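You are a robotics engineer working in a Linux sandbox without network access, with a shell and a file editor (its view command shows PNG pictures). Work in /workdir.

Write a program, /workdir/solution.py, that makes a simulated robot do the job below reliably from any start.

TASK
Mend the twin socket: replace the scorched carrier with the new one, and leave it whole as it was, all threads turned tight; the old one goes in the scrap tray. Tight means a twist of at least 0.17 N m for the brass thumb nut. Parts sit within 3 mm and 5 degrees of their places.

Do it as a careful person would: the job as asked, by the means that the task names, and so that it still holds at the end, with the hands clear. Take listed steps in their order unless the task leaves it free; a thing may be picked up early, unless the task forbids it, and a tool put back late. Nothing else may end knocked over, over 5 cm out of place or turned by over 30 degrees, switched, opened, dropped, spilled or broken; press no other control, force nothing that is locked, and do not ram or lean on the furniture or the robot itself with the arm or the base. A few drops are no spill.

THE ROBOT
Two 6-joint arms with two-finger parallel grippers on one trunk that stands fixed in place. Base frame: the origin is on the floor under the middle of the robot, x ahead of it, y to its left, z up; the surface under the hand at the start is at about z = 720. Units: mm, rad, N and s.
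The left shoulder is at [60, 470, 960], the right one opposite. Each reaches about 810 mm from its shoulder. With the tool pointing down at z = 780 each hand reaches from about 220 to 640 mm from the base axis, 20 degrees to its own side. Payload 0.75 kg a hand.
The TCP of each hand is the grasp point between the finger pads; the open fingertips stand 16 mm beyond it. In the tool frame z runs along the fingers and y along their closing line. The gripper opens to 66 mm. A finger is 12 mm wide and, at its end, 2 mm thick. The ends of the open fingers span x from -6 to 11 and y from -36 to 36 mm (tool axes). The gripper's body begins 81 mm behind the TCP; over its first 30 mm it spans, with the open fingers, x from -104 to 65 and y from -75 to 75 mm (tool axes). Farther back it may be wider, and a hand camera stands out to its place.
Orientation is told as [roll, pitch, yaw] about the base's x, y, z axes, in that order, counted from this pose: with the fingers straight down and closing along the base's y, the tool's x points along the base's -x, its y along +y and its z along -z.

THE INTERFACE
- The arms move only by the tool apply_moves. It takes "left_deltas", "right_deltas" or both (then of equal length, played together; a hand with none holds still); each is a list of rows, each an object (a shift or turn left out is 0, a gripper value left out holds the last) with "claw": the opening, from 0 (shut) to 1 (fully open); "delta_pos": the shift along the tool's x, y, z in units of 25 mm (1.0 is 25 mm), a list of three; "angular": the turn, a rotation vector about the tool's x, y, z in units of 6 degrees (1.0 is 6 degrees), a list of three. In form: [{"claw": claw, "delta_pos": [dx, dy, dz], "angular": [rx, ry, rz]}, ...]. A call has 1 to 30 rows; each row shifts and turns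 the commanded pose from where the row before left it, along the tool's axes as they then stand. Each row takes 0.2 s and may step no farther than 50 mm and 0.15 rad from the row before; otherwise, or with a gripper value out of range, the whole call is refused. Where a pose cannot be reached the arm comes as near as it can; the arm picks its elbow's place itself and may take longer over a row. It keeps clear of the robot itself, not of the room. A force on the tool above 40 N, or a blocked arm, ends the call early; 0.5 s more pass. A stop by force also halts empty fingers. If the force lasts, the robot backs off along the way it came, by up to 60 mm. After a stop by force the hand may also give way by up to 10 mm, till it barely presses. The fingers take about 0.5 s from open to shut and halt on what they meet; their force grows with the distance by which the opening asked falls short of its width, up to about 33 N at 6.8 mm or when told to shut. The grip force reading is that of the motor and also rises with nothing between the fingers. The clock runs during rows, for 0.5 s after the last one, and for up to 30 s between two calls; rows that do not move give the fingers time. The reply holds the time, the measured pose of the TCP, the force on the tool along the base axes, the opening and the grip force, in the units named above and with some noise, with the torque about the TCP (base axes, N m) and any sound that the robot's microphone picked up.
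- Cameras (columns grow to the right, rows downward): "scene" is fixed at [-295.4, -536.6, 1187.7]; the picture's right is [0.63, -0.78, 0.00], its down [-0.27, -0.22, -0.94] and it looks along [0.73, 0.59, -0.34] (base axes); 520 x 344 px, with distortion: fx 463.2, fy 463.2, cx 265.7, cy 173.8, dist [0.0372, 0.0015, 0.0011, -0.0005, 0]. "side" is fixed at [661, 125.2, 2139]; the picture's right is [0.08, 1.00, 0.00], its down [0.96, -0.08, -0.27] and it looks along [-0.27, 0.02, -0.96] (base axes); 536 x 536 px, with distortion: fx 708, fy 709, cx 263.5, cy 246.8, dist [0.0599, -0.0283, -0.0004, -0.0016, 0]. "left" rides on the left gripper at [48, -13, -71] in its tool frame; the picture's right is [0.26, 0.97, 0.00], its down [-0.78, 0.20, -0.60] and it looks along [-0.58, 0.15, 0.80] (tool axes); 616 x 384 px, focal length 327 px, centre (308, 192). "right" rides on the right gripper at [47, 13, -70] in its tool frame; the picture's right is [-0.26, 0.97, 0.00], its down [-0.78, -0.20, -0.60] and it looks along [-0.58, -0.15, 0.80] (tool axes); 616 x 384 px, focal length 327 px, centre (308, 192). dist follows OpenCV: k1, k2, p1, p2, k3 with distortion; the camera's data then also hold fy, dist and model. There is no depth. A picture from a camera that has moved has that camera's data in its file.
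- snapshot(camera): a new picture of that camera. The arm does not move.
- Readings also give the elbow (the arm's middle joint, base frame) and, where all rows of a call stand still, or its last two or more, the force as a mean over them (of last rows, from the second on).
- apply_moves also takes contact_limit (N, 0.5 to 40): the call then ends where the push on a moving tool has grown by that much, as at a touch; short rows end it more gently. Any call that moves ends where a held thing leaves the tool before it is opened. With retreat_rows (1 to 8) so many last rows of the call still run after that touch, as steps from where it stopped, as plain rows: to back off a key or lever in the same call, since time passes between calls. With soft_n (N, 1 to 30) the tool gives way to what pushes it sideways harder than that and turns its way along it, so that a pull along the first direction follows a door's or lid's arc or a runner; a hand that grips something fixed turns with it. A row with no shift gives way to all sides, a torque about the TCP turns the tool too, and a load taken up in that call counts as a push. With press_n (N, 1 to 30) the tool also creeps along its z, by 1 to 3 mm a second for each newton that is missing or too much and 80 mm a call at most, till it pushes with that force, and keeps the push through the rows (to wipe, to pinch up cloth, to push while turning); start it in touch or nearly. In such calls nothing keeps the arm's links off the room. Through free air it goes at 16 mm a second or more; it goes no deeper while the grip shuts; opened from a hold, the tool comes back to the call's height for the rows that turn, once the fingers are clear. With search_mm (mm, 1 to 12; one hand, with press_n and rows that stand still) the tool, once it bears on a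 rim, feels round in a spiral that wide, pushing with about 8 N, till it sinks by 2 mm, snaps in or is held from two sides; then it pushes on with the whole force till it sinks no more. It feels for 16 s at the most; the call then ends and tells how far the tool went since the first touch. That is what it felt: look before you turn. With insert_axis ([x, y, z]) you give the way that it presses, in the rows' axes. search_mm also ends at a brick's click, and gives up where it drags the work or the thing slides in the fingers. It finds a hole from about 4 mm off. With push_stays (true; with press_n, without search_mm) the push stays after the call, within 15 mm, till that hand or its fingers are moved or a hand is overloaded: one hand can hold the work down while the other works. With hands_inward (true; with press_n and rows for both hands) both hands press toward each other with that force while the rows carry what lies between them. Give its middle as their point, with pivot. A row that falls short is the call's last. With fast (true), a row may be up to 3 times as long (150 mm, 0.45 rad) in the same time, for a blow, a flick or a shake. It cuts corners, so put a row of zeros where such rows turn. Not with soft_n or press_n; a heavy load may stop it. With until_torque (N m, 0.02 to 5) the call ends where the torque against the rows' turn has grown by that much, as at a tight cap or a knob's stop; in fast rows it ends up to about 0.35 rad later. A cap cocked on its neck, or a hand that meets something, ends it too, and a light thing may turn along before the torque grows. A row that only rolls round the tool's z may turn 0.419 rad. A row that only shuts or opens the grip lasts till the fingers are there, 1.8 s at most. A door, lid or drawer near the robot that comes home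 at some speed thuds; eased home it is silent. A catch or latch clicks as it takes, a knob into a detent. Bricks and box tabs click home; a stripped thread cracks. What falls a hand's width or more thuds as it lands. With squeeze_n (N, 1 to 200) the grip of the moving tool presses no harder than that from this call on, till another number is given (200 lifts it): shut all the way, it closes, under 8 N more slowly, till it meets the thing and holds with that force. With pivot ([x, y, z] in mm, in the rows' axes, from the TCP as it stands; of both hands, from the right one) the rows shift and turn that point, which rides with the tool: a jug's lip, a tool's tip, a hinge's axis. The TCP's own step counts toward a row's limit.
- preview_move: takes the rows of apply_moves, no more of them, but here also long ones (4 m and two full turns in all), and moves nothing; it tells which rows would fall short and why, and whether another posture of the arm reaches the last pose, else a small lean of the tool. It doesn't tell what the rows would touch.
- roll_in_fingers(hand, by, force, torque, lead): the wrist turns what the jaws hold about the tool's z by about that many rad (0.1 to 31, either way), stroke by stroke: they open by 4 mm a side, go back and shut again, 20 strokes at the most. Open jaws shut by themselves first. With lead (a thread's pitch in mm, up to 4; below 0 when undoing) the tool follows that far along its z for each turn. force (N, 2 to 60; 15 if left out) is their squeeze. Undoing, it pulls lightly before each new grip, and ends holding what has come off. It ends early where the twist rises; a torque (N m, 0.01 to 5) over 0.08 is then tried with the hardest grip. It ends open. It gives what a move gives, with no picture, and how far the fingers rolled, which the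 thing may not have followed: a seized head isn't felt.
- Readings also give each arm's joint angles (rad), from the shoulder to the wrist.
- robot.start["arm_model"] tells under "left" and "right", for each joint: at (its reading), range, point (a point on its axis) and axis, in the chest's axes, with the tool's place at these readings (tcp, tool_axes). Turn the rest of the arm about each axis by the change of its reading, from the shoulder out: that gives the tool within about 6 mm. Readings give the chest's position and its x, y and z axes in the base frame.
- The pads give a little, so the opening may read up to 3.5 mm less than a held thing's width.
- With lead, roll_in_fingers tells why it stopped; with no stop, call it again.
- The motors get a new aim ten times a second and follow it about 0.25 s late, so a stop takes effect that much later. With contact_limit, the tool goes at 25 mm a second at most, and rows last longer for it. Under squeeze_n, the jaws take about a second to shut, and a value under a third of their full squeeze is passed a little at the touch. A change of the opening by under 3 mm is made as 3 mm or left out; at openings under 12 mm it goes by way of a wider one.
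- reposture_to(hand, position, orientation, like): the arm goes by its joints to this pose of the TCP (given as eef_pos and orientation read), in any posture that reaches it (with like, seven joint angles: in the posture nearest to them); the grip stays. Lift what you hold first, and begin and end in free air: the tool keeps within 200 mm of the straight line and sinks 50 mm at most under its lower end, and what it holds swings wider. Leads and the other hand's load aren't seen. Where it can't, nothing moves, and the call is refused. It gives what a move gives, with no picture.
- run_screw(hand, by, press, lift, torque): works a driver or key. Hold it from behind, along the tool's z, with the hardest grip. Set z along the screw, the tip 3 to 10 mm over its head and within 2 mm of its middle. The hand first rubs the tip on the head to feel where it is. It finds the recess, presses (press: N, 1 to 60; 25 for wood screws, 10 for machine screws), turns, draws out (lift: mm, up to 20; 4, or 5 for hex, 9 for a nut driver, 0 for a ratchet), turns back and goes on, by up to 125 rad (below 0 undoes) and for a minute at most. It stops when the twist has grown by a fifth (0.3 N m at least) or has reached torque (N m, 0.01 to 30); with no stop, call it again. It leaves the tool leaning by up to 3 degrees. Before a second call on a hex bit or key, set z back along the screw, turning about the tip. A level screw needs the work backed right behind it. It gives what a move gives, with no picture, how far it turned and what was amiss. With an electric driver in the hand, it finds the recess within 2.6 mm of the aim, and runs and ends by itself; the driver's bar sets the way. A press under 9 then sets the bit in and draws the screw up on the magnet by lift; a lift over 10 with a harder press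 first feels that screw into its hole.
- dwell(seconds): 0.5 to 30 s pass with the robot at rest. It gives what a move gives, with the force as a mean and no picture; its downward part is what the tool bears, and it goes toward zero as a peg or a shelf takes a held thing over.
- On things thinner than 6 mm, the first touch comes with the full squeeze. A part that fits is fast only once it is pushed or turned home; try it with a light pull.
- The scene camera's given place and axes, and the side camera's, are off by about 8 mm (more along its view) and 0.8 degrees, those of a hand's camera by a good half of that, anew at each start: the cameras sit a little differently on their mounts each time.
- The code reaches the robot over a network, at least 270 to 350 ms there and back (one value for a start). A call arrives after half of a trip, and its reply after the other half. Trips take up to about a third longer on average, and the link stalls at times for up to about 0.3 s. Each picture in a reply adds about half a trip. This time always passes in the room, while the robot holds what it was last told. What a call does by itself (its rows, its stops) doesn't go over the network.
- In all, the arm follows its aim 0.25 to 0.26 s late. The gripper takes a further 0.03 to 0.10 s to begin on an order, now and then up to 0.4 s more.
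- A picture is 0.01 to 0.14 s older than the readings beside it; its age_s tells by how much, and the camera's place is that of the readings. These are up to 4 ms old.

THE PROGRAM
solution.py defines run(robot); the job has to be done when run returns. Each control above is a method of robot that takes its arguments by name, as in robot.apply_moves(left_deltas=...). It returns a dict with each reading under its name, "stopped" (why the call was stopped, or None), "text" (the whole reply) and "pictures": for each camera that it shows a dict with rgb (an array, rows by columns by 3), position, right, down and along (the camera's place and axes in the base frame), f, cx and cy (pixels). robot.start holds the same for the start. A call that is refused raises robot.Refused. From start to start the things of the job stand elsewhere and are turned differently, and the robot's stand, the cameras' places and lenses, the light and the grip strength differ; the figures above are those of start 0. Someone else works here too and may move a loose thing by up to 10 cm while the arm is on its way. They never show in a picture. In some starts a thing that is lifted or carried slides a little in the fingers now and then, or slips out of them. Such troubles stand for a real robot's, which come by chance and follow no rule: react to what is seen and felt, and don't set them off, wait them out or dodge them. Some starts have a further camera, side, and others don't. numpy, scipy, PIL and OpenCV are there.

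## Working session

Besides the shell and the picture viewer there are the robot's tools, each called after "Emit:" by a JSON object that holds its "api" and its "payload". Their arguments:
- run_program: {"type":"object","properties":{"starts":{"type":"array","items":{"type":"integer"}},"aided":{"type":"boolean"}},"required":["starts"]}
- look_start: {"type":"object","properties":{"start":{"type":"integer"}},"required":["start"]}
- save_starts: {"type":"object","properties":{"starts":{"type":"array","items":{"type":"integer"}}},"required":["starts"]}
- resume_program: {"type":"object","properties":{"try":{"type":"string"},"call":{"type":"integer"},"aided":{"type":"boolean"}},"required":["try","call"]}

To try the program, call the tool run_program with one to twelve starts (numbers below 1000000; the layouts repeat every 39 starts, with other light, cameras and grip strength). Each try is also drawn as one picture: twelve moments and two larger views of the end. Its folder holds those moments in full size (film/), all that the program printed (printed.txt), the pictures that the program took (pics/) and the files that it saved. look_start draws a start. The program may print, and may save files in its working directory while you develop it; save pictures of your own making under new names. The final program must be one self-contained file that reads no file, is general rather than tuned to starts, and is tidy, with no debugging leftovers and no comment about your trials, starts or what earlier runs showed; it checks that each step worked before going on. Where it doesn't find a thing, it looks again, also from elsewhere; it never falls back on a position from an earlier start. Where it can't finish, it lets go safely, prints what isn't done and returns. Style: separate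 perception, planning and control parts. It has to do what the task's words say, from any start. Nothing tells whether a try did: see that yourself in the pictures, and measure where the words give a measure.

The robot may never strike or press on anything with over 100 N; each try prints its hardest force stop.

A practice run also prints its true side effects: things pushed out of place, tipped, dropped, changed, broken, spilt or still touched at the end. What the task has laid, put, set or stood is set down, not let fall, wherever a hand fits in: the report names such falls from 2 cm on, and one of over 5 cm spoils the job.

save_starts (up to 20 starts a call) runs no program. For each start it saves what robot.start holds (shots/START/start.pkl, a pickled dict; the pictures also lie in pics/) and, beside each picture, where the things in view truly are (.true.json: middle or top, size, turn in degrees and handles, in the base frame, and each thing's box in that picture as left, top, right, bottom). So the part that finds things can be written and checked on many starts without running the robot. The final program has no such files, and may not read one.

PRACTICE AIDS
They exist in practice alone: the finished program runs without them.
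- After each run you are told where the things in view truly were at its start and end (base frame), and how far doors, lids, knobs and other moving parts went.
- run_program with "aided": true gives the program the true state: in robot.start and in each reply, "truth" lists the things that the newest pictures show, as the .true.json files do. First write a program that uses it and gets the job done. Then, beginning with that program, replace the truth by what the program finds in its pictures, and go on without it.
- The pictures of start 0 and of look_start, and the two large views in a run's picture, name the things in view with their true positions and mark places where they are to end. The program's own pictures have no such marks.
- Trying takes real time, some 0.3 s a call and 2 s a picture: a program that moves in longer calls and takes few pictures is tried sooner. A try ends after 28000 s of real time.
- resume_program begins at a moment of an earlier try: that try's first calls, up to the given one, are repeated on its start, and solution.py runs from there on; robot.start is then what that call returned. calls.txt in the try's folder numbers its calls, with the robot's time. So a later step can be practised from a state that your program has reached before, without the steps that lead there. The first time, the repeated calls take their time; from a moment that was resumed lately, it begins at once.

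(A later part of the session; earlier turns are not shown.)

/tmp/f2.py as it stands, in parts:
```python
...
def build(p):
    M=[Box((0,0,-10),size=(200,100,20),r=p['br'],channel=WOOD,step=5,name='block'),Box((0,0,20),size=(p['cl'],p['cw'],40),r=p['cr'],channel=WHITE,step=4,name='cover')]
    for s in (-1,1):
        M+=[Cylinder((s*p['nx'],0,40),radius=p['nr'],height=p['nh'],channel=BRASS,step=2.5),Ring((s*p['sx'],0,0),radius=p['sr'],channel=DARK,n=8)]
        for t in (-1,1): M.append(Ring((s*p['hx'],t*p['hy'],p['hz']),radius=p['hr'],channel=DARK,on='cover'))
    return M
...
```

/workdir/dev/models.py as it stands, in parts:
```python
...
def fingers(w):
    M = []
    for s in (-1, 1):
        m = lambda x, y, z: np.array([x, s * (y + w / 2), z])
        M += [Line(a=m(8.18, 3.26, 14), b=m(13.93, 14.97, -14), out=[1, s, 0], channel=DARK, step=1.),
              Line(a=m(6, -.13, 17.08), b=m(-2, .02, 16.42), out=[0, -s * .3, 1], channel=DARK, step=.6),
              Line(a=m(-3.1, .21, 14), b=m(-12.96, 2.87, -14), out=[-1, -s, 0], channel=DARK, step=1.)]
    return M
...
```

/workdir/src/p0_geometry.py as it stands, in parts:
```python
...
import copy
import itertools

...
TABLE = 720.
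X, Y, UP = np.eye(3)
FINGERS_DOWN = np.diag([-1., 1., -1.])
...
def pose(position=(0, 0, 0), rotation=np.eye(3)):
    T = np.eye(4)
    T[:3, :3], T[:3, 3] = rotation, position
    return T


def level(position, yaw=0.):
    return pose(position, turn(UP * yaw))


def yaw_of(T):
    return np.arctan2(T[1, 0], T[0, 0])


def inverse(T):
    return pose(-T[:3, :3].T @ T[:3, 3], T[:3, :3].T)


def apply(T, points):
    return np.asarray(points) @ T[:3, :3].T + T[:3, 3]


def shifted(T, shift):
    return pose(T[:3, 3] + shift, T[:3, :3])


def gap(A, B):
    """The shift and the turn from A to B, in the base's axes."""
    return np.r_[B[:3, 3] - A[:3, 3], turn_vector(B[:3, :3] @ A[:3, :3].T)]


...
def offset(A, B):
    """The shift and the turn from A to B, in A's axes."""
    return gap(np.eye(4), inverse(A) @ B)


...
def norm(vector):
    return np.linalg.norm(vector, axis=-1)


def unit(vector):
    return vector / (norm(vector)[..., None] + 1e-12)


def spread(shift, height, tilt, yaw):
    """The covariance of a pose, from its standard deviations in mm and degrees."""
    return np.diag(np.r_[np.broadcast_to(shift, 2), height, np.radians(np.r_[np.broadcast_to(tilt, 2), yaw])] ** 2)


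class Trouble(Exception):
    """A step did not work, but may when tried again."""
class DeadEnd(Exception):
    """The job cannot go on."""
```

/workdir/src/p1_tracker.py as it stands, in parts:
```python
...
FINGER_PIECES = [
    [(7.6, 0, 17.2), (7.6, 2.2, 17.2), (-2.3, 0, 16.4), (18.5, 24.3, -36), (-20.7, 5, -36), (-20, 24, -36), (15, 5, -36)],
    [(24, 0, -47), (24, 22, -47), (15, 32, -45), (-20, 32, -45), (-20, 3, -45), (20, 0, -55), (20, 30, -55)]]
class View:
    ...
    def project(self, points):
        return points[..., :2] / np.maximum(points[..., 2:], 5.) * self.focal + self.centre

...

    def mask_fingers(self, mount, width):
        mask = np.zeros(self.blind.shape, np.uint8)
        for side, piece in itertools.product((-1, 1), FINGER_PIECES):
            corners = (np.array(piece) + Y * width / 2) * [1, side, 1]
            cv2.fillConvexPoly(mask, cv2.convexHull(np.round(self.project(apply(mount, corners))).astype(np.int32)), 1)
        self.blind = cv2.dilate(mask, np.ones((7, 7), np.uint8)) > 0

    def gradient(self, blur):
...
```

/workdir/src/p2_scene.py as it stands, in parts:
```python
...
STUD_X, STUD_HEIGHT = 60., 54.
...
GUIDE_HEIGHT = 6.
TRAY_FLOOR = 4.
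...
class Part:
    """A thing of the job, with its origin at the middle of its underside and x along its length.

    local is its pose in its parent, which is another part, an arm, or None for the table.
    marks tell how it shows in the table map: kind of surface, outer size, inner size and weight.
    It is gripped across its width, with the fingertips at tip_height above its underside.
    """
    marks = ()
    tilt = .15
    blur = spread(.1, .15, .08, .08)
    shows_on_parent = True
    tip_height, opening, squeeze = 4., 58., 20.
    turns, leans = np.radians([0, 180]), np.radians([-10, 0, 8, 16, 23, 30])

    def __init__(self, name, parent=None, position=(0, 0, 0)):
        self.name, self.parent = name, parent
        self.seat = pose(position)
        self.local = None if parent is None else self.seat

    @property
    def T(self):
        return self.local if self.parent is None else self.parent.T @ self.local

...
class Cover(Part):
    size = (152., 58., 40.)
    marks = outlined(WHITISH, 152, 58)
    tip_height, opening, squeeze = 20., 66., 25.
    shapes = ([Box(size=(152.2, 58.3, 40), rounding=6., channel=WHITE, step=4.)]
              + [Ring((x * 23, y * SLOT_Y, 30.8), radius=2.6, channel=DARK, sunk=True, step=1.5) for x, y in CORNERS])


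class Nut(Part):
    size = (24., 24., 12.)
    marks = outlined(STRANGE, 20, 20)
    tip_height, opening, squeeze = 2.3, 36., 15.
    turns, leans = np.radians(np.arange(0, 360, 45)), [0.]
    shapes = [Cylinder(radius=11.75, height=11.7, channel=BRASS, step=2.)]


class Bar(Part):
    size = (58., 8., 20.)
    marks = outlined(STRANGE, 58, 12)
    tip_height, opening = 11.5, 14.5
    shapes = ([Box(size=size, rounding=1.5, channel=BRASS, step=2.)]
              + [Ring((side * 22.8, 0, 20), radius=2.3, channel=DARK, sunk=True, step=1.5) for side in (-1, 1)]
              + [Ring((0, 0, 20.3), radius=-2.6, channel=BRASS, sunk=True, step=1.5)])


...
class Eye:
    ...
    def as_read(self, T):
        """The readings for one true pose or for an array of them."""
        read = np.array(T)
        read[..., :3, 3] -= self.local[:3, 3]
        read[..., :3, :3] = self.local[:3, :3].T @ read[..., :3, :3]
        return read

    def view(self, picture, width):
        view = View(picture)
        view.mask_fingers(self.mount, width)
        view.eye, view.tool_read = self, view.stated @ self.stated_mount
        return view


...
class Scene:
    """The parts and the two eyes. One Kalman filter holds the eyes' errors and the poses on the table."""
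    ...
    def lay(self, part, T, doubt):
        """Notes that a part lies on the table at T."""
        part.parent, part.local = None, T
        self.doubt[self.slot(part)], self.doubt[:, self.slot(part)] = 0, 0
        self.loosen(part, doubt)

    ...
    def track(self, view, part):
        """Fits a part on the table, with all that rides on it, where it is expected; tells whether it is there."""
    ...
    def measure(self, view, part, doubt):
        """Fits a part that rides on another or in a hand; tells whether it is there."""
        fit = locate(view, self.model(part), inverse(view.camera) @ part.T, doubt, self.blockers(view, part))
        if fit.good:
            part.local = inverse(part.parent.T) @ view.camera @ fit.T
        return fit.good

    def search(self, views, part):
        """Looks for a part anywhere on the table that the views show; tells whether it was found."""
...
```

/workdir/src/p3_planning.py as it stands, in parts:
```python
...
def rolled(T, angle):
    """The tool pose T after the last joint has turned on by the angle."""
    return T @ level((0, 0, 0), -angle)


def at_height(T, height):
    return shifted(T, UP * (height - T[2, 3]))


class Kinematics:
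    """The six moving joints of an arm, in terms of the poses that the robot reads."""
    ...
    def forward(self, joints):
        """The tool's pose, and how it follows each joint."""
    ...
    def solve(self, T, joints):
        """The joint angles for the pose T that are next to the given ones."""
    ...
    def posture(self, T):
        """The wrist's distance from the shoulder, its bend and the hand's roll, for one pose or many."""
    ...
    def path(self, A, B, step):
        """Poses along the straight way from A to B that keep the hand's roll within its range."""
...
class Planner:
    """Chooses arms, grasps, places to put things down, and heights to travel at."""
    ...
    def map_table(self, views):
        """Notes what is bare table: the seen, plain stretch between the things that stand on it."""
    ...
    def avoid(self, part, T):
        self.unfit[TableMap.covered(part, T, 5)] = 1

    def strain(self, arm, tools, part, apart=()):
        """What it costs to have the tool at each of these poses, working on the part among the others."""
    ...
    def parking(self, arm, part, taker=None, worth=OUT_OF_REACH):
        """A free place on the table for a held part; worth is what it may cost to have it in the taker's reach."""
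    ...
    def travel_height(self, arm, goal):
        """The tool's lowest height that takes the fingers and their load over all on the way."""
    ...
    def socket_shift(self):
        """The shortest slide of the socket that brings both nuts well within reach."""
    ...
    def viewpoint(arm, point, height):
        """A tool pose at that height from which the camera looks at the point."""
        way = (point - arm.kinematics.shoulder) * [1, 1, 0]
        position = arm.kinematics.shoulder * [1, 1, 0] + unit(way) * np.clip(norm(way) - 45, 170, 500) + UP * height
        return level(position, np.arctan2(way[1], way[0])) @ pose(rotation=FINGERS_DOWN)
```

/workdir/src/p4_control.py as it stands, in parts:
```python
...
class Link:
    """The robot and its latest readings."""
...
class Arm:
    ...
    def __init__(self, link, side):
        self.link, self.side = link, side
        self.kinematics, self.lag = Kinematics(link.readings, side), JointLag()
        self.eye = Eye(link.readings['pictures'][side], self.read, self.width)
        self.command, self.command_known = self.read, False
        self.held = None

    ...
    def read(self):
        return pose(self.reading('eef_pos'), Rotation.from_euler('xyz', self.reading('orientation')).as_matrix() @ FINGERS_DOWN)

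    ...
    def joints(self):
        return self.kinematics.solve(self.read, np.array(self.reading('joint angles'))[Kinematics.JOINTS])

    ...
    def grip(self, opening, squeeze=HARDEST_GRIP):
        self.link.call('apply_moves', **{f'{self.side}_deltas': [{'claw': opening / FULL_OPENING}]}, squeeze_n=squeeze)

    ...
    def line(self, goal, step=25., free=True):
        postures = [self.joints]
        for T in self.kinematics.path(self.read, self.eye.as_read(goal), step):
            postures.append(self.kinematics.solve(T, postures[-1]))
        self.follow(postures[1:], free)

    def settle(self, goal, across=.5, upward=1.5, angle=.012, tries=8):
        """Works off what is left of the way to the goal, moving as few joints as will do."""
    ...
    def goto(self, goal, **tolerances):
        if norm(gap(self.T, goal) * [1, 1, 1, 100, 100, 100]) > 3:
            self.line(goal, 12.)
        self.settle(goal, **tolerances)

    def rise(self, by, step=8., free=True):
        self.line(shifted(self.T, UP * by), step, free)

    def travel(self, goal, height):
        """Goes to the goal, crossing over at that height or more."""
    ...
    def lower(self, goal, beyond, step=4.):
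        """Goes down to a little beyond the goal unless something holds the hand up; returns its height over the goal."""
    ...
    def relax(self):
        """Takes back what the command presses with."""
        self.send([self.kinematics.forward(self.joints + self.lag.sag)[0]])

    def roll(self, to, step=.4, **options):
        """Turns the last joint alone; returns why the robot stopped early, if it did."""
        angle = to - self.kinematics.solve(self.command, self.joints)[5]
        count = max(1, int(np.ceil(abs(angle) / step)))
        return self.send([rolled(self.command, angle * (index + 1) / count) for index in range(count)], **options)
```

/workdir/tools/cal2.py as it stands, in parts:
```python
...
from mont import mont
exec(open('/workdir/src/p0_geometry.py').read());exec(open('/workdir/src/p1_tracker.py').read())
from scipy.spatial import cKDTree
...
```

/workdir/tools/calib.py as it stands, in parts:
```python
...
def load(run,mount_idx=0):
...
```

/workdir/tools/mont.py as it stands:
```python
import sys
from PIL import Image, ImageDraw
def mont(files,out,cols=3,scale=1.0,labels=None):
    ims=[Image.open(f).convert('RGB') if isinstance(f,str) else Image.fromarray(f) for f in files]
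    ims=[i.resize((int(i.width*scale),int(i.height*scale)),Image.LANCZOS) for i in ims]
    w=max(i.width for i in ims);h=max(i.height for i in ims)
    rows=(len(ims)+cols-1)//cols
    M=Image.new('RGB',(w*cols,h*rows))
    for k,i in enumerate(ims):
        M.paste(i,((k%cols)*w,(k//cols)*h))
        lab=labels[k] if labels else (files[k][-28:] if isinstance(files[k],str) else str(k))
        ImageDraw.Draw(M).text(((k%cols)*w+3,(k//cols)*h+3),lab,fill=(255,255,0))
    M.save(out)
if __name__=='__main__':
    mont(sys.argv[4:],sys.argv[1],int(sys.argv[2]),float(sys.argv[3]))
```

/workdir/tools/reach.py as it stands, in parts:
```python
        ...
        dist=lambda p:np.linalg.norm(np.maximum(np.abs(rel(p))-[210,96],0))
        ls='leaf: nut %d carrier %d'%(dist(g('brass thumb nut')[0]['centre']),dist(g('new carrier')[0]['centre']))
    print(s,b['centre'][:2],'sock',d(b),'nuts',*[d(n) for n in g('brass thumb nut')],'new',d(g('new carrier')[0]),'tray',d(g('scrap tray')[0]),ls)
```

```bash
cd /workdir && python3 - <<'E'
p='/workdir/src/p2_scene.py'; s=open(p).read()
s=s.replace('''    It is gripped across its width, with the fingertips at tip_height above its underside.
''','''    It is gripped across its width, with the fingertips at tip_height above its underside, and
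    it comes clear of its seat when lifted by depth.
''')
s=s.replace("tip_height, opening, squeeze = 4., 58., 20.","tip_height, opening, squeeze, depth = 4., 58., 20., GUIDE_HEIGHT")
s=s.replace("tip_height, opening, squeeze = 20., 66., 25.","tip_height, opening, squeeze, depth = 20., 66., 25., STUD_HEIGHT")
s=s.replace("tip_height, opening, squeeze = 2.3, 36., 15.","tip_height, opening, squeeze, depth = 2.3, 36., 15., 8.")
s=s.replace("tip_height, opening = 11.5, 14.5","tip_height, opening, depth = 11.5, 14.5, 9.")
s=s.replace('''    def mask_fingers(self, mount, width):
        mask = np.zeros(self.blind.shape, np.uint8)
''','XX')
open(p,'w').write(s)
p='/workdir/src/p1_tracker.py'; s=open(p).read()
s=s.replace('''    def mask_fingers(self, mount, width):
        mask = np.zeros(self.blind.shape, np.uint8)
        for side, piece in itertools.product((-1, 1), FINGER_PIECES):
            corners = (np.array(piece) + Y * width / 2) * [1, side, 1]
            cv2.fillConvexPoly(mask, cv2.convexHull(np.round(self.project(apply(mount, corners))).astype(np.int32)), 1)
        self.blind = cv2.dilate(mask, np.ones((7, 7), np.uint8)) > 0
''','''    def mask(self, corners):
        """Leaves out what lies behind a convex body, given by its corners in the camera's frame."""
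        hull = cv2.convexHull(np.round(self.project(corners)).astype(np.int32))
        covered = cv2.fillConvexPoly(np.zeros(self.blind.shape, np.uint8), hull, 1)
        self.blind |= cv2.dilate(covered, np.ones((7, 7), np.uint8)) > 0
''')
open(p,'w').write(s)
p='/workdir/src/p2_scene.py'; s=open(p).read()
s=s.replace('''        view.mask_fingers(self.mount, width)
''','''        for side, piece in itertools.product((-1, 1), FINGER_PIECES):
            view.mask(apply(self.mount, (np.array(piece) + Y * width / 2) * [1, side, 1]))
''')
open(p,'w').write(s)
E
cat > src/p5_job.py <<'E'
# ======================================================================================
# The job
# ======================================================================================

STROKE = 1.5 * np.pi
THREAD_LENGTH, PITCH = 6., 1.
FINAL_TWIST = .3
NUDGES = [(0, 0), (0, 0), (0, 1), (0, -1), (1.2, 0), (-1.2, 0)]


def between_jaws(local):
    """A part's pose in the tool frame once the jaws have centred it."""
    up, across = unit(local[:3, 2] * [1, 0, 1]), Y * (1 if local[1, 1] >= 0 else -1)
    return pose(local[:3, 3] * [1, 0, 1], np.c_[np.cross(across, up), across, up])


class Handler:
    """Finds, takes and places parts."""

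    def __init__(self, robot):
        self.link = Link(robot)
        self.arms = [Arm(self.link, side) for side in ('left', 'right')]
        self.scene = Scene([arm.eye for arm in self.arms])
        self.planner = Planner(self.scene, self.arms)
        self.working = None

    # ---- moving about

    def withdraw(self, arm):
        rest = pose((280, .9 * arm.kinematics.shoulder[1], 1000), FINGERS_DOWN)
        arm.travel(rest, self.planner.travel_height(arm, rest))

    def go(self, arm, goal):
        if self.working not in (None, arm):
            self.withdraw(self.working)
        self.working = arm
        arm.travel(goal, self.planner.travel_height(arm, goal))

    # ---- looking

    def survey(self):
        """Finds the socket, the tray and the new carrier, and maps the table around them."""
        scene, views = self.scene, []
        for arm in sorted(self.arms, key=lambda arm: abs(arm.T[1, 3])):
            self.withdraw(arm)
        for middle, yaw in ((20, 0), (-60, .5), (100, -.5)):
            for arm in self.arms:
                for x in (160, 260, 360, 450):
                    self.go(arm, level((x, middle + .53 * arm.kinematics.shoulder[1], 1060), yaw) @ pose(rotation=FINGERS_DOWN))
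                    views.append(arm.look())
            missing = [part for part in (scene.block, scene.tray, scene.new) if part.local is None and not scene.search(views, part)]
            if not missing:
                break
        else:
            raise DeadEnd(f'the {missing[0].name} was not found')
        for arm in self.arms[::-1]:
            self.go(arm, self.planner.viewpoint(arm, scene.block.T[:3, 3], 950))
            views.append(arm.look())
            scene.track(views[-1], scene.block) or scene.search(views[-1:], scene.block)
        self.planner.map_table(views)

    def find(self, arm, part):
        """Looks round the place where a part was last, ever wider, till it shows."""
        views, place = [], part.T[:3, 3]
        for height, shifts in ((930, [(0, 0)]), (980, [(-80, 0), (30, 80), (30, -80)]), (1050, [(-120, 130), (-120, -130), (60, 0)])):
            for shift in shifts:
                self.go(arm, self.planner.viewpoint(arm, place + np.r_[shift, 0], height))
                views.append(arm.look())
                if arm.held is not None:
                    corners = arm.held.corners(arm.held.local)
                    views[-1].mask(apply(arm.eye.mount, np.r_[corners, corners + arm.held.local[:3, 2] * arm.held.height]))
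            if self.scene.search(views, part):
                return
        raise DeadEnd(f'the {part.name} was not found again')

    def observe(self, arm, part):
        """Takes a picture and corrects the poses of the hand's load, the part and what the part rides on."""
        view, root, before = arm.look(), part.root, part.root.T
        if arm.held is not None:
            self.check_load(arm, view)
        if not self.scene.track(view, root):
            self.find(arm, root)
            raise Trouble(f'the {root.name} was not where it had been')
        if norm(gap(before, root.T) * [1, 1, 1, 0, 0, 100]) > 30:
            raise Trouble(f'the {root.name} has moved')
        return view

    def check_load(self, arm, view):
        """Measures how the held part sits in the fingers."""
        part = arm.held
        if arm.width < part.size[1] - 4:
            arm.held = None
            self.scene.lay(part, level(np.r_[part.T[:2, 3], TABLE], yaw_of(part.T)), spread(30, 1, 1, 30))
            raise Trouble(f'the {part.name} has slipped out')
        part.local = between_jaws(part.local)
        if not self.scene.measure(view, part, spread((2, .6), 2, (1, 3), 1)):
            self.scene.measure(view, part, spread((6, .6), 5, (1, 12), 1))

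    # ---- taking

    def reach_for(self, arm, part, grasp):
        """Brings the open fingers round a part."""
        above = UP * (part.size[2] - part.tip_height + 5)
        self.go(arm, shifted(part.T @ grasp, above + UP * 30))
        arm.grip(part.opening)
        self.observe(arm, part)
        arm.goto(shifted(part.T @ grasp, above), across=1.5)
        self.observe(arm, part)
        arm.goto(shifted(part.T @ grasp, above), across=.7)
        if arm.lower(part.T @ grasp, beyond=0, step=8.) > 4:
            arm.rise(15)
            raise Trouble(f'the fingers did not get round the {part.name}')
        arm.settle(part.T @ grasp, across=.7, upward=.8)

    def shut_on(self, arm, part, squeeze):
        arm.grip(0, squeeze)
        if abs(arm.width - part.size[1] + 1) > 3.5:
            arm.grip(part.opening)
            raise Trouble(f'the fingers did not shut on the {part.name}')

    def lift(self, arm, part):
        """Grips the part that the fingers are round, and draws it straight out of its seat."""
        self.shut_on(arm, part, part.squeeze)
        height = 12 if part.parent is None else part.depth + 8
        if part.parent is not None:
            self.scene.loosen(part.root, spread(1.5, 0, 0, 1))
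        part.local, part.parent, arm.held = between_jaws(inverse(arm.T) @ part.T), arm, part
        arm.rise(height, step=3., free=False)
        self.check_load(arm, arm.look())

    def take(self, part, arm, grasp):
        self.reach_for(arm, part, grasp)
        self.lift(arm, part)

    def holder(self, part):
        return next((arm for arm in self.arms if arm.held is part), None)

    # ---- placing

    def let_go(self, arm):
        part = arm.held
        arm.relax()
        arm.grip(part.opening)
        arm.held = None
        arm.rise(part.size[2] - part.tip_height + 15, step=5.)

    def set_down(self, arm, place):
        """Lowers the held part onto a level surface; tells whether that was as low as expected."""
        part = arm.held
        goal = place @ inverse(part.local)
        arm.goto(shifted(goal, UP * 8), across=2.5, upward=2.5, angle=.02)
        return arm.lower(goal, beyond=12) < 5

    def park(self, part, taker=None, worth=OUT_OF_REACH):
        """Puts a part on a free place of the table."""
        arm = self.holder(part)
        if arm is None:
            cost, arm, grasp = self.planner.grasp(part)
            if cost >= OUT_OF_REACH:
                raise DeadEnd(f'the {part.name} is out of reach')
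            self.take(part, arm, grasp)
        place = self.planner.parking(arm, part, taker, worth)
        self.go(arm, shifted(place @ inverse(part.local), UP * 20))
        self.check_load(arm, arm.look())
        if not self.set_down(arm, place):
            self.planner.avoid(part, place)
            raise Trouble(f'something is in the way of the {part.name}')
        self.scene.lay(part, level(np.r_[part.T[:2, 3], TABLE], yaw_of(part.T)), spread(2, .2, .3, 2))
        self.let_go(arm)
        self.observe(arm, part)

    def fetch(self, part, onto, seats):
        """Gets a part into a hand that can bring it to one of the seats, by way of the table if need be."""
        goals = [onto.T @ seat for seat in seats]
        for _ in range(3):
            last_cost, taker, _ = self.planner.grasp(part, goals, onto, source=False)
            if last_cost >= OUT_OF_REACH:
                break
            arm = self.holder(part)
            if arm is None:
                cost, arm, grasp = self.planner.grasp(part, goals, onto)
                if cost < min(OUT_OF_REACH, last_cost + self.planner.grasp(part)[0] + 6):
                    self.take(part, arm, grasp)
                    return arm
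            elif self.planner.strain(arm, np.array(goals) @ inverse(part.local), part).min() < OUT_OF_REACH:
                return arm
            self.park(part, taker)
        raise DeadEnd(f'no hand can bring the {part.name} to the {onto.name}')

    def aim(self, arm, onto, seat):
        """Holds the load just over its seat, looking and correcting in turn; returns the tool's goal."""
        part = arm.held
        for look in range(4):
            view = self.observe(arm, onto)
            if onto.parent is not None:
                self.scene.measure(view, onto, spread(.6, .2, .2, 1))
            goal = onto.T @ seat @ inverse(part.local)
            above = shifted(goal, UP * (part.depth + 4))
            miss = gap(arm.T, above)
            arm.goto(above, across=.35, angle=.008)
            if norm(miss * [1, 1, .2, 30, 30, 30]) < 1.5:
                break
        return goal

    def aim_blind(self, arm, onto, seat):
        """As aim, for a load that hides its seat: looks from beside it."""
        part = arm.held
        aside = onto.T[:3, 1] * 85 * np.sign(onto.T[:3, 1] @ (arm.kinematics.shoulder - onto.T[:3, 3]))
        arm.goto(shifted(onto.T @ seat @ inverse(part.local), aside + UP * (part.depth + 8)), across=3, upward=3)
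        self.observe(arm, onto)
        goal = onto.T @ seat @ inverse(part.local)
        arm.goto(shifted(goal, UP * (part.depth + 6)), across=.35, angle=.006)
        return goal

    def insert(self, arm, onto, seats):
        """Sets the held part into its seat and lets go."""
        part = arm.held
        seat = self.planner.seat(arm, part, onto, seats)
        self.go(arm, shifted(onto.T @ seat @ inverse(part.local), UP * (part.depth + 15)))
        for nudge in NUDGES:
            aim = self.aim_blind if part is self.scene.cover else self.aim
            goal = aim(arm, onto, shifted(seat, np.r_[nudge, 0]))
            left = arm.lower(goal, beyond=5)
            self.scene.loosen(onto.root, spread(1, 0, 0, .5))
            if left < 3:
                part.parent, part.local = onto, seat
                self.let_go(arm)
                return seat
            arm.rise(part.depth + 5 - left, step=4., free=False)
        raise Trouble(f'the {part.name} did not go in')

    def fit(self, part, onto, seats):
        """Brings a part into its seat, and checks that it sits there."""
        arm = self.fetch(part, onto, seats)
        seat = self.insert(arm, onto, seats)
        if not self.scene.measure(self.observe(arm, onto), part, spread(1.5, 3, 4, 2)):
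            raise Trouble(f'the {part.name} does not show in its seat')
        miss = offset(seat, part.local)
        if norm(miss[:3]) > 2.5 or norm(miss[3:]) > .07:
            raise Trouble(f'the {part.name} is not right in its seat')
        part.local = level(part.local[:3, 3] * [1, 1, 0] + seat[2, 3] * UP, yaw_of(part.local))


class Job(Handler):
    """The steps of the repair."""

    def __init__(self, robot):
        super().__init__(robot)
        self.slid = np.zeros(3)

    def steps(self):
        scene = self.scene
        both_ways = [scene.old.seat, scene.old.seat @ level((0, 0, 0), np.pi)]
        return ([('find the parts', self.survey)]
                + [('take off a thumb nut', partial(self.unscrew, nut)) for nut in scene.nuts]
                + [('take off the cover', partial(self.park, scene.cover)),
                   ('take out the scorched carrier', partial(self.park, scene.old, self.arms[1], 2)),
                   ('seat the new carrier', partial(self.fit, scene.new, scene.block, both_ways))]
                + [('move a contact bar', partial(self.move_bar, bar)) for bar in scene.bars]
                + [('put the scorched carrier in the tray', self.scrap),
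                   ('put the cover on', partial(self.fit, scene.cover, scene.block, [scene.cover.seat]))]
                + [('screw a thumb nut on', partial(self.screw_on, nut)) for nut in scene.nuts]
                + [('slide the socket back', self.slide_back)])

    # ---- carriers and bars

    def move_bar(self, bar):
        """The bar gets the same place in the socket as it had."""
        new = self.scene.new
        self.fit(bar, new, [level((0, 0, 0), np.pi * (new.local[0, 0] < 0)) @ bar.seat])

    def scrap(self):
        old, tray = self.scene.old, self.scene.tray
        seats = [level(UP * TRAY_FLOOR, yaw) for yaw in np.radians(range(0, 360, 30))]
        arm = self.fetch(old, tray, seats)
        seat = self.planner.seat(arm, old, tray, seats)
        self.go(arm, shifted(tray.T @ seat @ inverse(old.local), UP * 75))
        self.observe(arm, tray)
        arm.line(shifted(tray.T @ seat @ inverse(old.local), UP * 40))
        if not self.set_down(arm, tray.T @ seat):
            raise Trouble('the scorched carrier did not get down into the tray')
        old.local, old.parent = inverse(tray.T) @ old.T, tray
        self.let_go(arm)

    # ---- the socket's place

    def slide_socket(self, shift):
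        """Slides the whole socket over the table by its cover."""
        block, cover = self.scene.block, self.scene.cover
        cost, arm, grasp = self.planner.grasp(cover, [shifted(cover.T, shift)], block)
        if cost >= OUT_OF_REACH:
            raise DeadEnd('the socket is out of reach')
        self.reach_for(arm, cover, grasp)
        self.shut_on(arm, cover, cover.squeeze)
        before = arm.T
        arm.line(shifted(before, shift), 4., free=False)
        shift = gap(before, arm.T)[:3] * [1, 1, 0]
        block.local, self.slid = shifted(block.T, shift), self.slid + shift
        self.scene.loosen(block, spread(3, 0, 0, 3))
        arm.relax()
        arm.grip(cover.opening)
        arm.rise(45)
        self.observe(arm, block)

    def slide_back(self):
        if norm(self.slid) > 15:
            self.slide_socket(-self.slid)

    # ---- thumb nuts

    def nut_arm(self, nut):
        """The arm that turns this nut; slides the socket nearer if neither reaches."""
        for _ in range(3):
            arm, distance = self.planner.nut_arm(nut)
            if distance < NUT_REACH:
                return arm
            self.slide_socket(self.planner.socket_shift())
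        raise DeadEnd('a thumb nut is out of reach')

    def nut_height(self, arm, nut):
        """How far a nut on its stud stands above the cover."""
        if not self.scene.measure(self.observe(arm, nut), nut, spread(.4, 3, .5, .1)):
            raise Trouble('a thumb nut does not show on its stud')
        height = nut.local[2, 3] - nut.seat[2, 3]
        nut.local = shifted(nut.seat, UP * height)
        return height

    def straddle(self, arm, nut, roll):
        """Brings the fingers round a nut on its stud, with the last joint at roll."""
        grasp = pose(UP * (nut.tip_height + FINGERTIP), FINGERS_DOWN)
        self.reach_for(arm, nut, rolled(grasp, roll - arm.kinematics.posture(arm.eye.as_read(nut.T @ grasp))[2]))

    def keep_level_with(self, arm, nut):
        arm.settle(at_height(arm.T, nut.T[2, 3] + nut.tip_height + FINGERTIP), across=1., upward=1.)

    def unscrew(self, nut):
        if self.holder(nut) is None and nut.parent is not None:
            arm = self.nut_arm(nut)
            self.straddle(arm, nut, -STROKE / 2)
            if self.nut_height(arm, nut) < .5:
                self.loosen(arm, nut)
            for _ in range(4):
                height = self.nut_height(arm, nut)
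                free = height > THREAD_LENGTH - .6
                for _ in range(1 if free else int(np.ceil((THREAD_LENGTH - height) / (.75 * PITCH)))):
                    arm.roll(-STROKE / 2)
                    self.keep_level_with(arm, nut)
                    self.shut_on(arm, nut, nut.squeeze)
                    arm.roll(STROKE / 2)
                    arm.grip(nut.opening)
                    nut.local = at_height(nut.local, min(nut.local[2, 3] + .75 * PITCH, nut.seat[2, 3] + THREAD_LENGTH))
                arm.roll(0)
                if free:
                    break
            else:
                raise Trouble('a thumb nut does not come up')
            self.keep_level_with(arm, nut)
            self.lift(arm, nut)
        self.park(nut)

    def loosen(self, arm, nut):
        """Breaks a tight nut loose, pressing down so that the socket does not turn along."""
        self.shut_on(arm, nut, HARDEST_GRIP)
        arm.rise(-8, free=False)
        arm.roll(arm.joints[5] + .4, step=.08)
        arm.relax()
        arm.grip(nut.opening)
        self.scene.loosen(self.scene.block, spread(3, 0, 0, 5))

    def screw_on(self, nut):
        raise DeadEnd('not yet')

    # ---- running the steps

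    def carry_out(self, step):
        for _ in range(5):
            try:
                return step()
            except Trouble as trouble:
                print(f'trying again: {trouble}')
        raise DeadEnd('it did not work after several tries')

    def clear_hands(self):
        for arm in self.arms:
            self.withdraw(arm)


def run(robot):
    job = Job(robot)
    steps = job.steps()
    for index, (name, step) in enumerate(steps):
        try:
            job.carry_out(step)
        except DeadEnd as reason:
            print(f'Cannot {name}: {reason}. Not done: ' + '; '.join(name for name, _ in steps[index:]))
            break
    job.clear_hands()
E
sed -i 's/^import itertools$/import itertools\nfrom functools import partial/; /^import copy$/d' src/p0_geometry.py
mkdir -p build; cat > tools/build.sh <<'E'
#!/bin/bash
cd /workdir
python3 - <<'P'
import glob
open('build/mend.py','w').write('\n\n'.join(open(f).read().rstrip('\n')+'\n' for f in sorted(glob.glob('src/p*.py'))))
P
python3 -c "import sys;sys.path.insert(0,'build');import mend"
E
chmod +x tools/build.sh; tools/build.sh
python3 - <<'E'
import pickle
L=[]
with open('/workdir/runs/013_start7/log.pkl','rb') as f:
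    try:
        while True: L.append(pickle.load(f))
    except EOFError: pass
print(len(L)); print([ (k,v) for k,v in L[20][3].items() if k not in('text','truth')]); print(L[20][3]['truth'][:3])
E
```

```text
42
[('stopped', None), ('time_s', 307.3), ('left_eef_pos', [485.6, 84.1, 768.8]), ('left_orientation', [0.014, -0.005, -1.196]), ('left_ft_force', [11.7, -10.1, 19.4]), ('left_moment', [0.38, 0.91, 0.02]), ('left_gripper_width', 57.1), ('left_gripper_force', 33.1), ('left_joint angles', [0.74, 1.028, 0.0, 0.866, -0.01, 1.237, -0.452]), ('left_elbow', [271.9, 276.1, 1063.8]), ('right_eef_pos', [352.0, -39.5, 987.9]), ('right_orientation', [-0.011, 0.013, 0.002]), ('right_ft_force', [0.1, 0.4, -0.8]), ('right_moment', [0.02, 0.02, -0.02]), ('right_gripper_width', 66.1), ('right_gripper_force', 0.0), ('right_joint angles', [0.974, 0.627, 0.0, 0.878, 0.005, 1.653, 0.97]), ('right_elbow', [186.0, -285.1, 1167.9]), ("left joints allow a turn about the tool's z of", [2.618, -3.491]), ('chest position', [-0.2, -0.1, 960.0]), ('chest axes', [[1.0, 0.0, 0.0004], [0.0, 1.0, 0.0], [-0.0004, 0.0, 1.0]])]
[{'name': 'socket block', 'centre': [382.0, 192.0, 757.0], 'size': [200.0, 100.0, 74.0], 'yaw': -74.0, 'tilt': 0, 'foot_top_z': [720.0, 794.0]}, {'name': 'new carrier', 'centre': [344.0, 386.0, 734.0], 'size': [72.0, 42.0, 17.0], 'yaw': -21.0, 'tilt': 8, 'foot_top_z': [720.0, 748.0]}, {'name': 'socket cover', 'centre': [484.0, 86.0, 754.0], 'size': [152.0, 58.0, 40.0], 'yaw': -72.0, 'tilt': 11, 'foot_top_z': [720.0, 788.0]}]
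```

```bash
cd /workdir && cat > dev/hooks.py <<'E'
"""Development hooks: trace, overlays, checkpoints."""
import sys, pickle, time, functools, traceback, importlib.util
import numpy as np, cv2
np.set_printoptions(precision=1, suppress=True, linewidth=220)
def load(path):
    spec = importlib.util.spec_from_file_location('mend', path); M = importlib.util.module_from_spec(spec)
    sys.modules['mend'] = M; spec.loader.exec_module(M); return M
class S: n = 0; depth = 0; link = None; view = None; pic = 0; job = None; fits = []; step = 0; t0 = time.time(); first = 0
NAMES = {'socket': 'socket block', 'cover': 'socket cover', 'thumb nut': 'brass thumb nut'}
def tr(*a):
    t = S.link.readings['time_s'] if S.link else 0
    with open('trace.txt', 'a') as f: print('%4d %6.1f' % (S.n, t), ' ' * S.depth, *a, file=f)
def truth(part):
    ts = [t for t in S.link.readings.get('truth', []) if t['name'] == NAMES.get(part.name, part.name) and 'centre' in t]
    if not ts or part.root.local is None: return ''
    T = part.T; c = T[:3, 3] + T[:3, 2] * (37 if part.name == 'socket' else part.size[2] / 2)
    t = min(ts, key=lambda t: np.linalg.norm(c - t['centre']))
    dy = (np.degrees(np.arctan2(T[1, 0], T[0, 0])) - t['yaw'] + 90) % 180 - 90
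    return 'TRUE %s y%d t%d err %s %.1f' % ([int(v) for v in t['centre']], t['yaw'], t['tilt'], c - t['centre'], dy)
def fmt(a):
    if isinstance(a, np.ndarray): return str(a[:3, 3] if a.shape == (4, 4) else a) if a.size <= 16 else '..'
    if isinstance(a, (float, np.floating)): return '%.2f' % a
    if isinstance(a, (list, tuple)): return '[..]' if len(a) > 3 else '(' + ','.join(map(fmt, a)) + ')'
    return getattr(a, 'side', None) or getattr(a, 'name', None) or (str(a) if isinstance(a, (int, str, bool, np.bool_, type(None))) else type(a).__name__)
def state(arm):
    r = arm.reading
    return '%s at %s q7 %.2f F %s Mz %.2f w %.1f' % (arm.side[0], arm.T[:3, 3], r('joint angles')[6], np.array(r('ft_force')), r('moment')[2], arm.width)
def flush():
    if S.view is None: return
    v = S.view; im = cv2.resize(v.rgb.astype(np.uint8), None, fx=1.5, fy=1.5, interpolation=cv2.INTER_CUBIC); lab = v.label
    for name, f in S.fits:
        lab += ' %s %.2f' % (name[:9], f.share)
        if not f.count: continue
        for uv, h in zip(v.project(f.outline.points @ f.T[:3, :3].T + f.T[:3, 3]), f.hit):
            x, y = ((uv + .5) * 1.5).astype(int); im[max(y, 0):max(y + 2, 0), max(x, 0):max(x + 2, 0)] = (0, 200, 255) if h > .4 else (255, 0, 255)
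    cv2.putText(im, lab[:90], (4, 566), 0, .6, (255, 255, 0), 2)
    cv2.imwrite('v%03d.jpg' % v.index, im[..., ::-1], [1, 88])
def install(M):
    call0 = M.Link.call
    def call(self, control, **k):
        S.link = self; r = call0(self, control, **k); S.n += 1
        with open('log.pkl', 'ab') as f: pickle.dump((S.n, control, k, {a: b for a, b in r.items() if a != 'pictures'}), f)
        if r.get('stopped'): tr('STOP', r['stopped'])
        for l in r['text'].split('\n'):
            if 'sound' in l or 'heard' in l: tr('SOUND', l)
        return r
    M.Link.call = call
    M.Link.__getstate__ = lambda self: {'readings': None}
    look0 = M.Arm.look
    def look(self):
        flush(); v = look0(self); S.pic += 1; v.index = S.pic; v.label = '%d c%d' % (S.pic, S.n); S.view = v; S.fits = []
        tr('look', S.pic, state(self))
        with open('views.pkl', 'ab') as f: pickle.dump((S.pic, S.n, self.side, {k: x for k, x in S.link.readings.items() if k != 'pictures'}, v.stated, v.focal, v.rgb.astype(np.uint8), pickle.dumps(S.job)), f)
        return v
    M.Arm.look = look
    locate0 = M.locate
    def locate(view, *a, **k):
        f = locate0(view, *a, **k); S.last = f; S.lastview = view; return f
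    M.locate = locate
    def seeing(name):
        f0 = getattr(M.Scene, name)
        def f(self, view, part, *a, **k):
            before = part.local; S.last = None; t = time.time()
            ok = f0(self, view, part, *a, **k)
            fit = S.last
            if fit is not None and name != 'search' and S.lastview is S.view: S.fits.append((part.name, fit)); flush()
            d = '' if before is None or part.local is None else np.array(M.offset(before, part.local) * [1, 1, 1, 57.3, 57.3, 57.3])
            eye = getattr(view, 'eye', None)
            e = 'eye %s' % (M.gap(np.eye(4), eye.local) * [1, 1, 1, 57.3, 57.3, 57.3]) if name == 'track' else 'local %s' % (M.gap(np.eye(4), part.local)[:3]) if part.local is not None else ''
            tr(name, part.name, 'ok' if ok else 'FAIL', '%.2f/%d' % (fit.share, fit.count) if fit else '', 'd', d, e, truth(part))
            return ok
        setattr(M.Scene, name, f)
    for n in ('track', 'measure', 'search'): seeing(n)
    def traced(cls, name, after=None, enter=True):
        f0 = getattr(cls, name)
        @functools.wraps(f0)
        def f(self, *a, **k):
            n0 = S.n
            if enter: tr('>' + name, *map(fmt, a))
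            S.depth += 1
            try: r = f0(self, *a, **k)
            finally: S.depth -= 1
            if after: after(self, a, k, r, S.n - n0)
            return r
        setattr(cls, name, f)
    for cls in (M.Handler, M.Job):
        for n, v in list(vars(cls).items()):
            if callable(v) and not isinstance(v, staticmethod) and not n.startswith('_') and n not in ('steps', 'holder', 'observe', 'check_load', 'carry_out', 'go', 'keep_level_with', 'shut_on', 'take'): traced(cls, n)
    def held(arm): return truth(arm.held) if arm.held is not None else ''
    traced(M.Arm, 'settle', lambda s, a, k, r, n: n and tr('settle', n, 'left', M.gap(s.T, a[0]) * [1, 1, 1, 1e3, 1e3, 1e3]), False)
    traced(M.Arm, 'lower', lambda s, a, k, r, n: tr('lower', n, 'left', -M.gap(s.T, a[0]) * [1, 1, 1, 1e3, 1e3, 1e3], state(s), held(s)), False)
    traced(M.Arm, 'travel', lambda s, a, k, r, n: tr('travel', n, 'h %.0f' % a[1], 'left', M.gap(s.T, a[0])[:3], 'posture', np.array(s.kinematics.posture(s.read)), state(s)), False)
    traced(M.Arm, 'grip', lambda s, a, k, r, n: tr('grip', a[0], state(s)), False)
    traced(M.Arm, 'rise', lambda s, a, k, r, n: tr('rise %.0f' % a[0], state(s), held(s)), False)
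    traced(M.Arm, 'roll', lambda s, a, k, r, n: tr('roll', state(s), *[truth(x)[:28] for x in S.job.scene.nuts + [S.job.scene.block]]), False)
    for n in ('grasp', 'parking', 'socket_shift'): traced(M.Planner, n, lambda s, a, k, r, c, n=n: tr('plan', n, fmt(r), 'lean %.0f' % np.degrees(np.arccos(-r[2][2, 2])) if n == 'grasp' else ''), False)
    init0 = M.Job.__init__
    def init(self, robot):
        init0(self, robot); S.job = self; S.link = self.link
    M.Job.__init__ = init
    carry0 = M.Job.carry_out
    def carry(self, step):
        pickle.dump((self, S.n, S.step, S.pic), open('ck%02d.pkl' % S.step, 'wb'))
        tr('=== STEP', S.step, 'call', S.n, 'real %.0f cpu %.0f' % (time.time() - S.t0, time.process_time())); S.step += 1
        return carry0(self, step)
    M.Job.carry_out = carry
    T0 = M.Trouble.__init__
    def tinit(self, *a): T0(self, *a); tr('!!! TROUBLE', *a)
    M.Trouble.__init__ = tinit
def restore(robot, path):
    job, S.n, S.step, S.pic = pickle.load(open('/workdir/runs/' + path + '.pkl', 'rb'))
    job.link.robot, job.link.readings = robot, robot.start; S.job, S.link = job, job.link
    return job
def resume(M, robot, path, last=None):
    job = restore(robot, path); first = S.step; steps0 = M.Job.steps
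    M.Job.steps = lambda self: steps0(self)[first:last]
    cls = M.Job; M.Job = lambda robot: job
    try: M.run(robot)
    finally: M.Job = cls; flush()
E
cat > tools/mk.sh <<'E'
#!/bin/bash
# mk.sh [body]  : builds, freezes a version, writes the dev wrapper as solution.py
cd /workdir; tools/build.sh || exit 1
v=build/mend_$(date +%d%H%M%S).py; cp build/mend.py $v
body=${1:-"M.run(robot)"}
cat > solution.py <<P
import sys; sys.path.insert(0, '/workdir/dev')
from hooks import *
M = load('/workdir/$v'); install(M)
def run(robot):
    $body
    flush(); print('calls', S.n, 'pics', S.pic, 'real %.0f cpu %.0f' % (time.time() - S.t0, time.process_time()))
P
E
chmod +x tools/mk.sh
cat > tools/v.py <<'E'
import sys,glob
sys.path.insert(0,'/workdir/tools')
from mont import mont
d=sorted(glob.glob('/workdir/runs/%s*'%sys.argv[1]))[-1]
idx=[]
for a in sys.argv[2].split():
    idx+= list(range(int(a.split('-')[0]),int(a.split('-')[1])+1)) if '-' in a else [int(a)]
mont([d+'/v%03d.jpg'%i for i in idx],'/tmp/m.png',int(sys.argv[3]) if len(sys.argv)>3 else 3,float(sys.argv[4]) if len(sys.argv)>4 else .5,['']*len(idx))
E
tools/mk.sh
python3 - <<'E'
import sys,pickle,time
sys.path.insert(0,'/workdir/build'); from mend import *
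np.set_printoptions(precision=3,suppress=True)
s=pickle.load(open('/workdir/shots/7/start.pkl','rb'))
for side in('left','right'):
    K=Kinematics(s,side);print(K.length,K.hand_length,K.shoulder)
    rng=np.random.default_rng(0)
    for i in range(4):
        q=K.zero+rng.normal(size=6)*[.3,.2,.2,.3,.3,1.5]
        T=K.forward(q)[0];print(q,np.array(K.posture(T)))
E
```

```text
605.9130165336012 199.71644899707178 [ 60.194 469.888 960.   ]
[0.453 0.016 1.932 0.033 1.148 0.956] [391.646   1.158   0.958]
[ 0.807  0.232  1.663 -0.378  1.121  0.476] [450.012   1.1     0.473]
[-0.282 -0.001  1.554 -0.218  1.145 -0.061] [471.331   1.143  -0.062]
[0.539 0.251 1.778 0.411 1.109 0.941] [426.021   1.083   0.946]
605.8692868896197 199.82134520616168 [  60.006 -470.112  960.   ]
[1.013 0.599 1.01  0.033 1.489 1.515] [556.363   1.493  -1.516]
[ 1.366  0.814  0.741 -0.378  1.463  1.035] [583.455   1.457  -1.035]
[ 0.278  0.581  0.633 -0.218  1.486  0.498] [591.421   1.485  -0.499]
[1.099 0.834 0.856 0.411 1.45  1.5  ] [573.147   1.443  -1.502]
```

```bash
cd /workdir && python3 - <<'E'
p='/workdir/src/p4_control.py'; s=open(p).read()
s=s.replace("angle = to - self.kinematics.solve(self.command, self.joints)[5]","angle = to - self.kinematics.posture(self.command)[2]")
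open(p,'w').write(s)
p='/workdir/src/p5_job.py'; s=open(p).read()
s=s.replace("arm.roll(arm.joints[5] + .4, step=.08)","arm.roll(-STROKE / 2 + .4, step=.08)")
open(p,'w').write(s)
E
tools/mk.sh
```

```text
(no output)
```

Emit:
{"api": "run_program", "payload": {"starts": [7], "aided": true}}

```text
start 7: the program ran to its end; ended at 279 s after 143 calls; force stops 0; side effects: none; picture: runs/015_start7/film.png
truly, at the start (base frame, mm): socket block middle [381.0, 194.0, 757.0], turned -73.0 degrees; new carrier middle [344.0, 386.0, 734.0], turned -21.0 degrees; socket cover middle [381.0, 194.0, 760.0], turned -73.0 degrees; contact bar middle [390.0, 197.0, 758.0], turned -73.0 degrees; brass thumb nut middle [364.0, 252.0, 786.0], turned -73.0 degrees; brass thumb nut middle [398.0, 137.0, 786.0], turned -73.0 degrees; scrap tray top [413.0, -138.0, 724.0], turned -72.0 degrees; spares board middle [392.0, 383.0, 723.0], turned -92.0 degrees; clothes peg middle [410.0, 30.0, 725.0], turned -85.0 degrees; scrap tray middle [413.0, -138.0, 734.0], turned -72.0 degrees; leaflet middle [626.0, 345.0, 853.0], turned -93.0 degrees; tape drawer middle [403.0, 331.0, 606.0], slid to 0.0 (shut 0.0, open 260.0); cream plug of the power strip middle [685.0, -35.0, 743.0], turned -139.0 degrees; tool drawer middle [403.0, -206.0, 606.0], slid to 0.0 (shut 0.0, open 260.0)
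truly, at the end (base frame, mm): socket block middle [382.0, 194.0, 757.0], turned -73.0 degrees; new carrier middle [344.0, 386.0, 734.0], turned -21.0 degrees; socket cover middle [382.0, 194.0, 760.0], turned -73.0 degrees; brass thumb nut middle [365.0, 251.0, 786.0], turned -73.0 degrees; brass thumb nut middle [340.0, 19.0, 726.0], turned 136.0 degrees; scrap tray top [413.0, -138.0, 724.0], turned -72.0 degrees; spares board middle [392.0, 383.0, 723.0], turned -92.0 degrees; leaflet middle [626.0, 345.0, 853.0], turned -93.0 degrees; scrap tray middle [413.0, -138.0, 734.0], turned -72.0 degrees; tape drawer middle [403.0, 331.0, 606.0], slid to 0.0 (shut 0.0, open 260.0)
truly, parts that move: tape drawer slides from 0 (shut) to 260 (open) mm: 0 at the start, 0 to 0 on the way, 0 at the end; tool drawer slides from 0 (shut) to 260 (open) mm: 0 at the start, 0 to 0 on the way, 0 at the end
trying again: the thumb nut was not where it had been
trying again: the thumb nut was not where it had been
trying again: the thumb nut was not where it had been
trying again: the thumb nut was not where it had been
trying again: the thumb nut was not where it had been
Cannot take off a thumb nut: it did not work after several tries. Not done: take off a thumb nut; take off a thumb nut; take off the cover; take out the scorched carrier; seat the new carrier; move a contact bar; move a contact bar; put the scorched carrier in the tray; put the cover on; screw a thumb nut on; screw a thumb nut on; slide the socket back
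calls 143 pics 27 real 261 cpu 14
```

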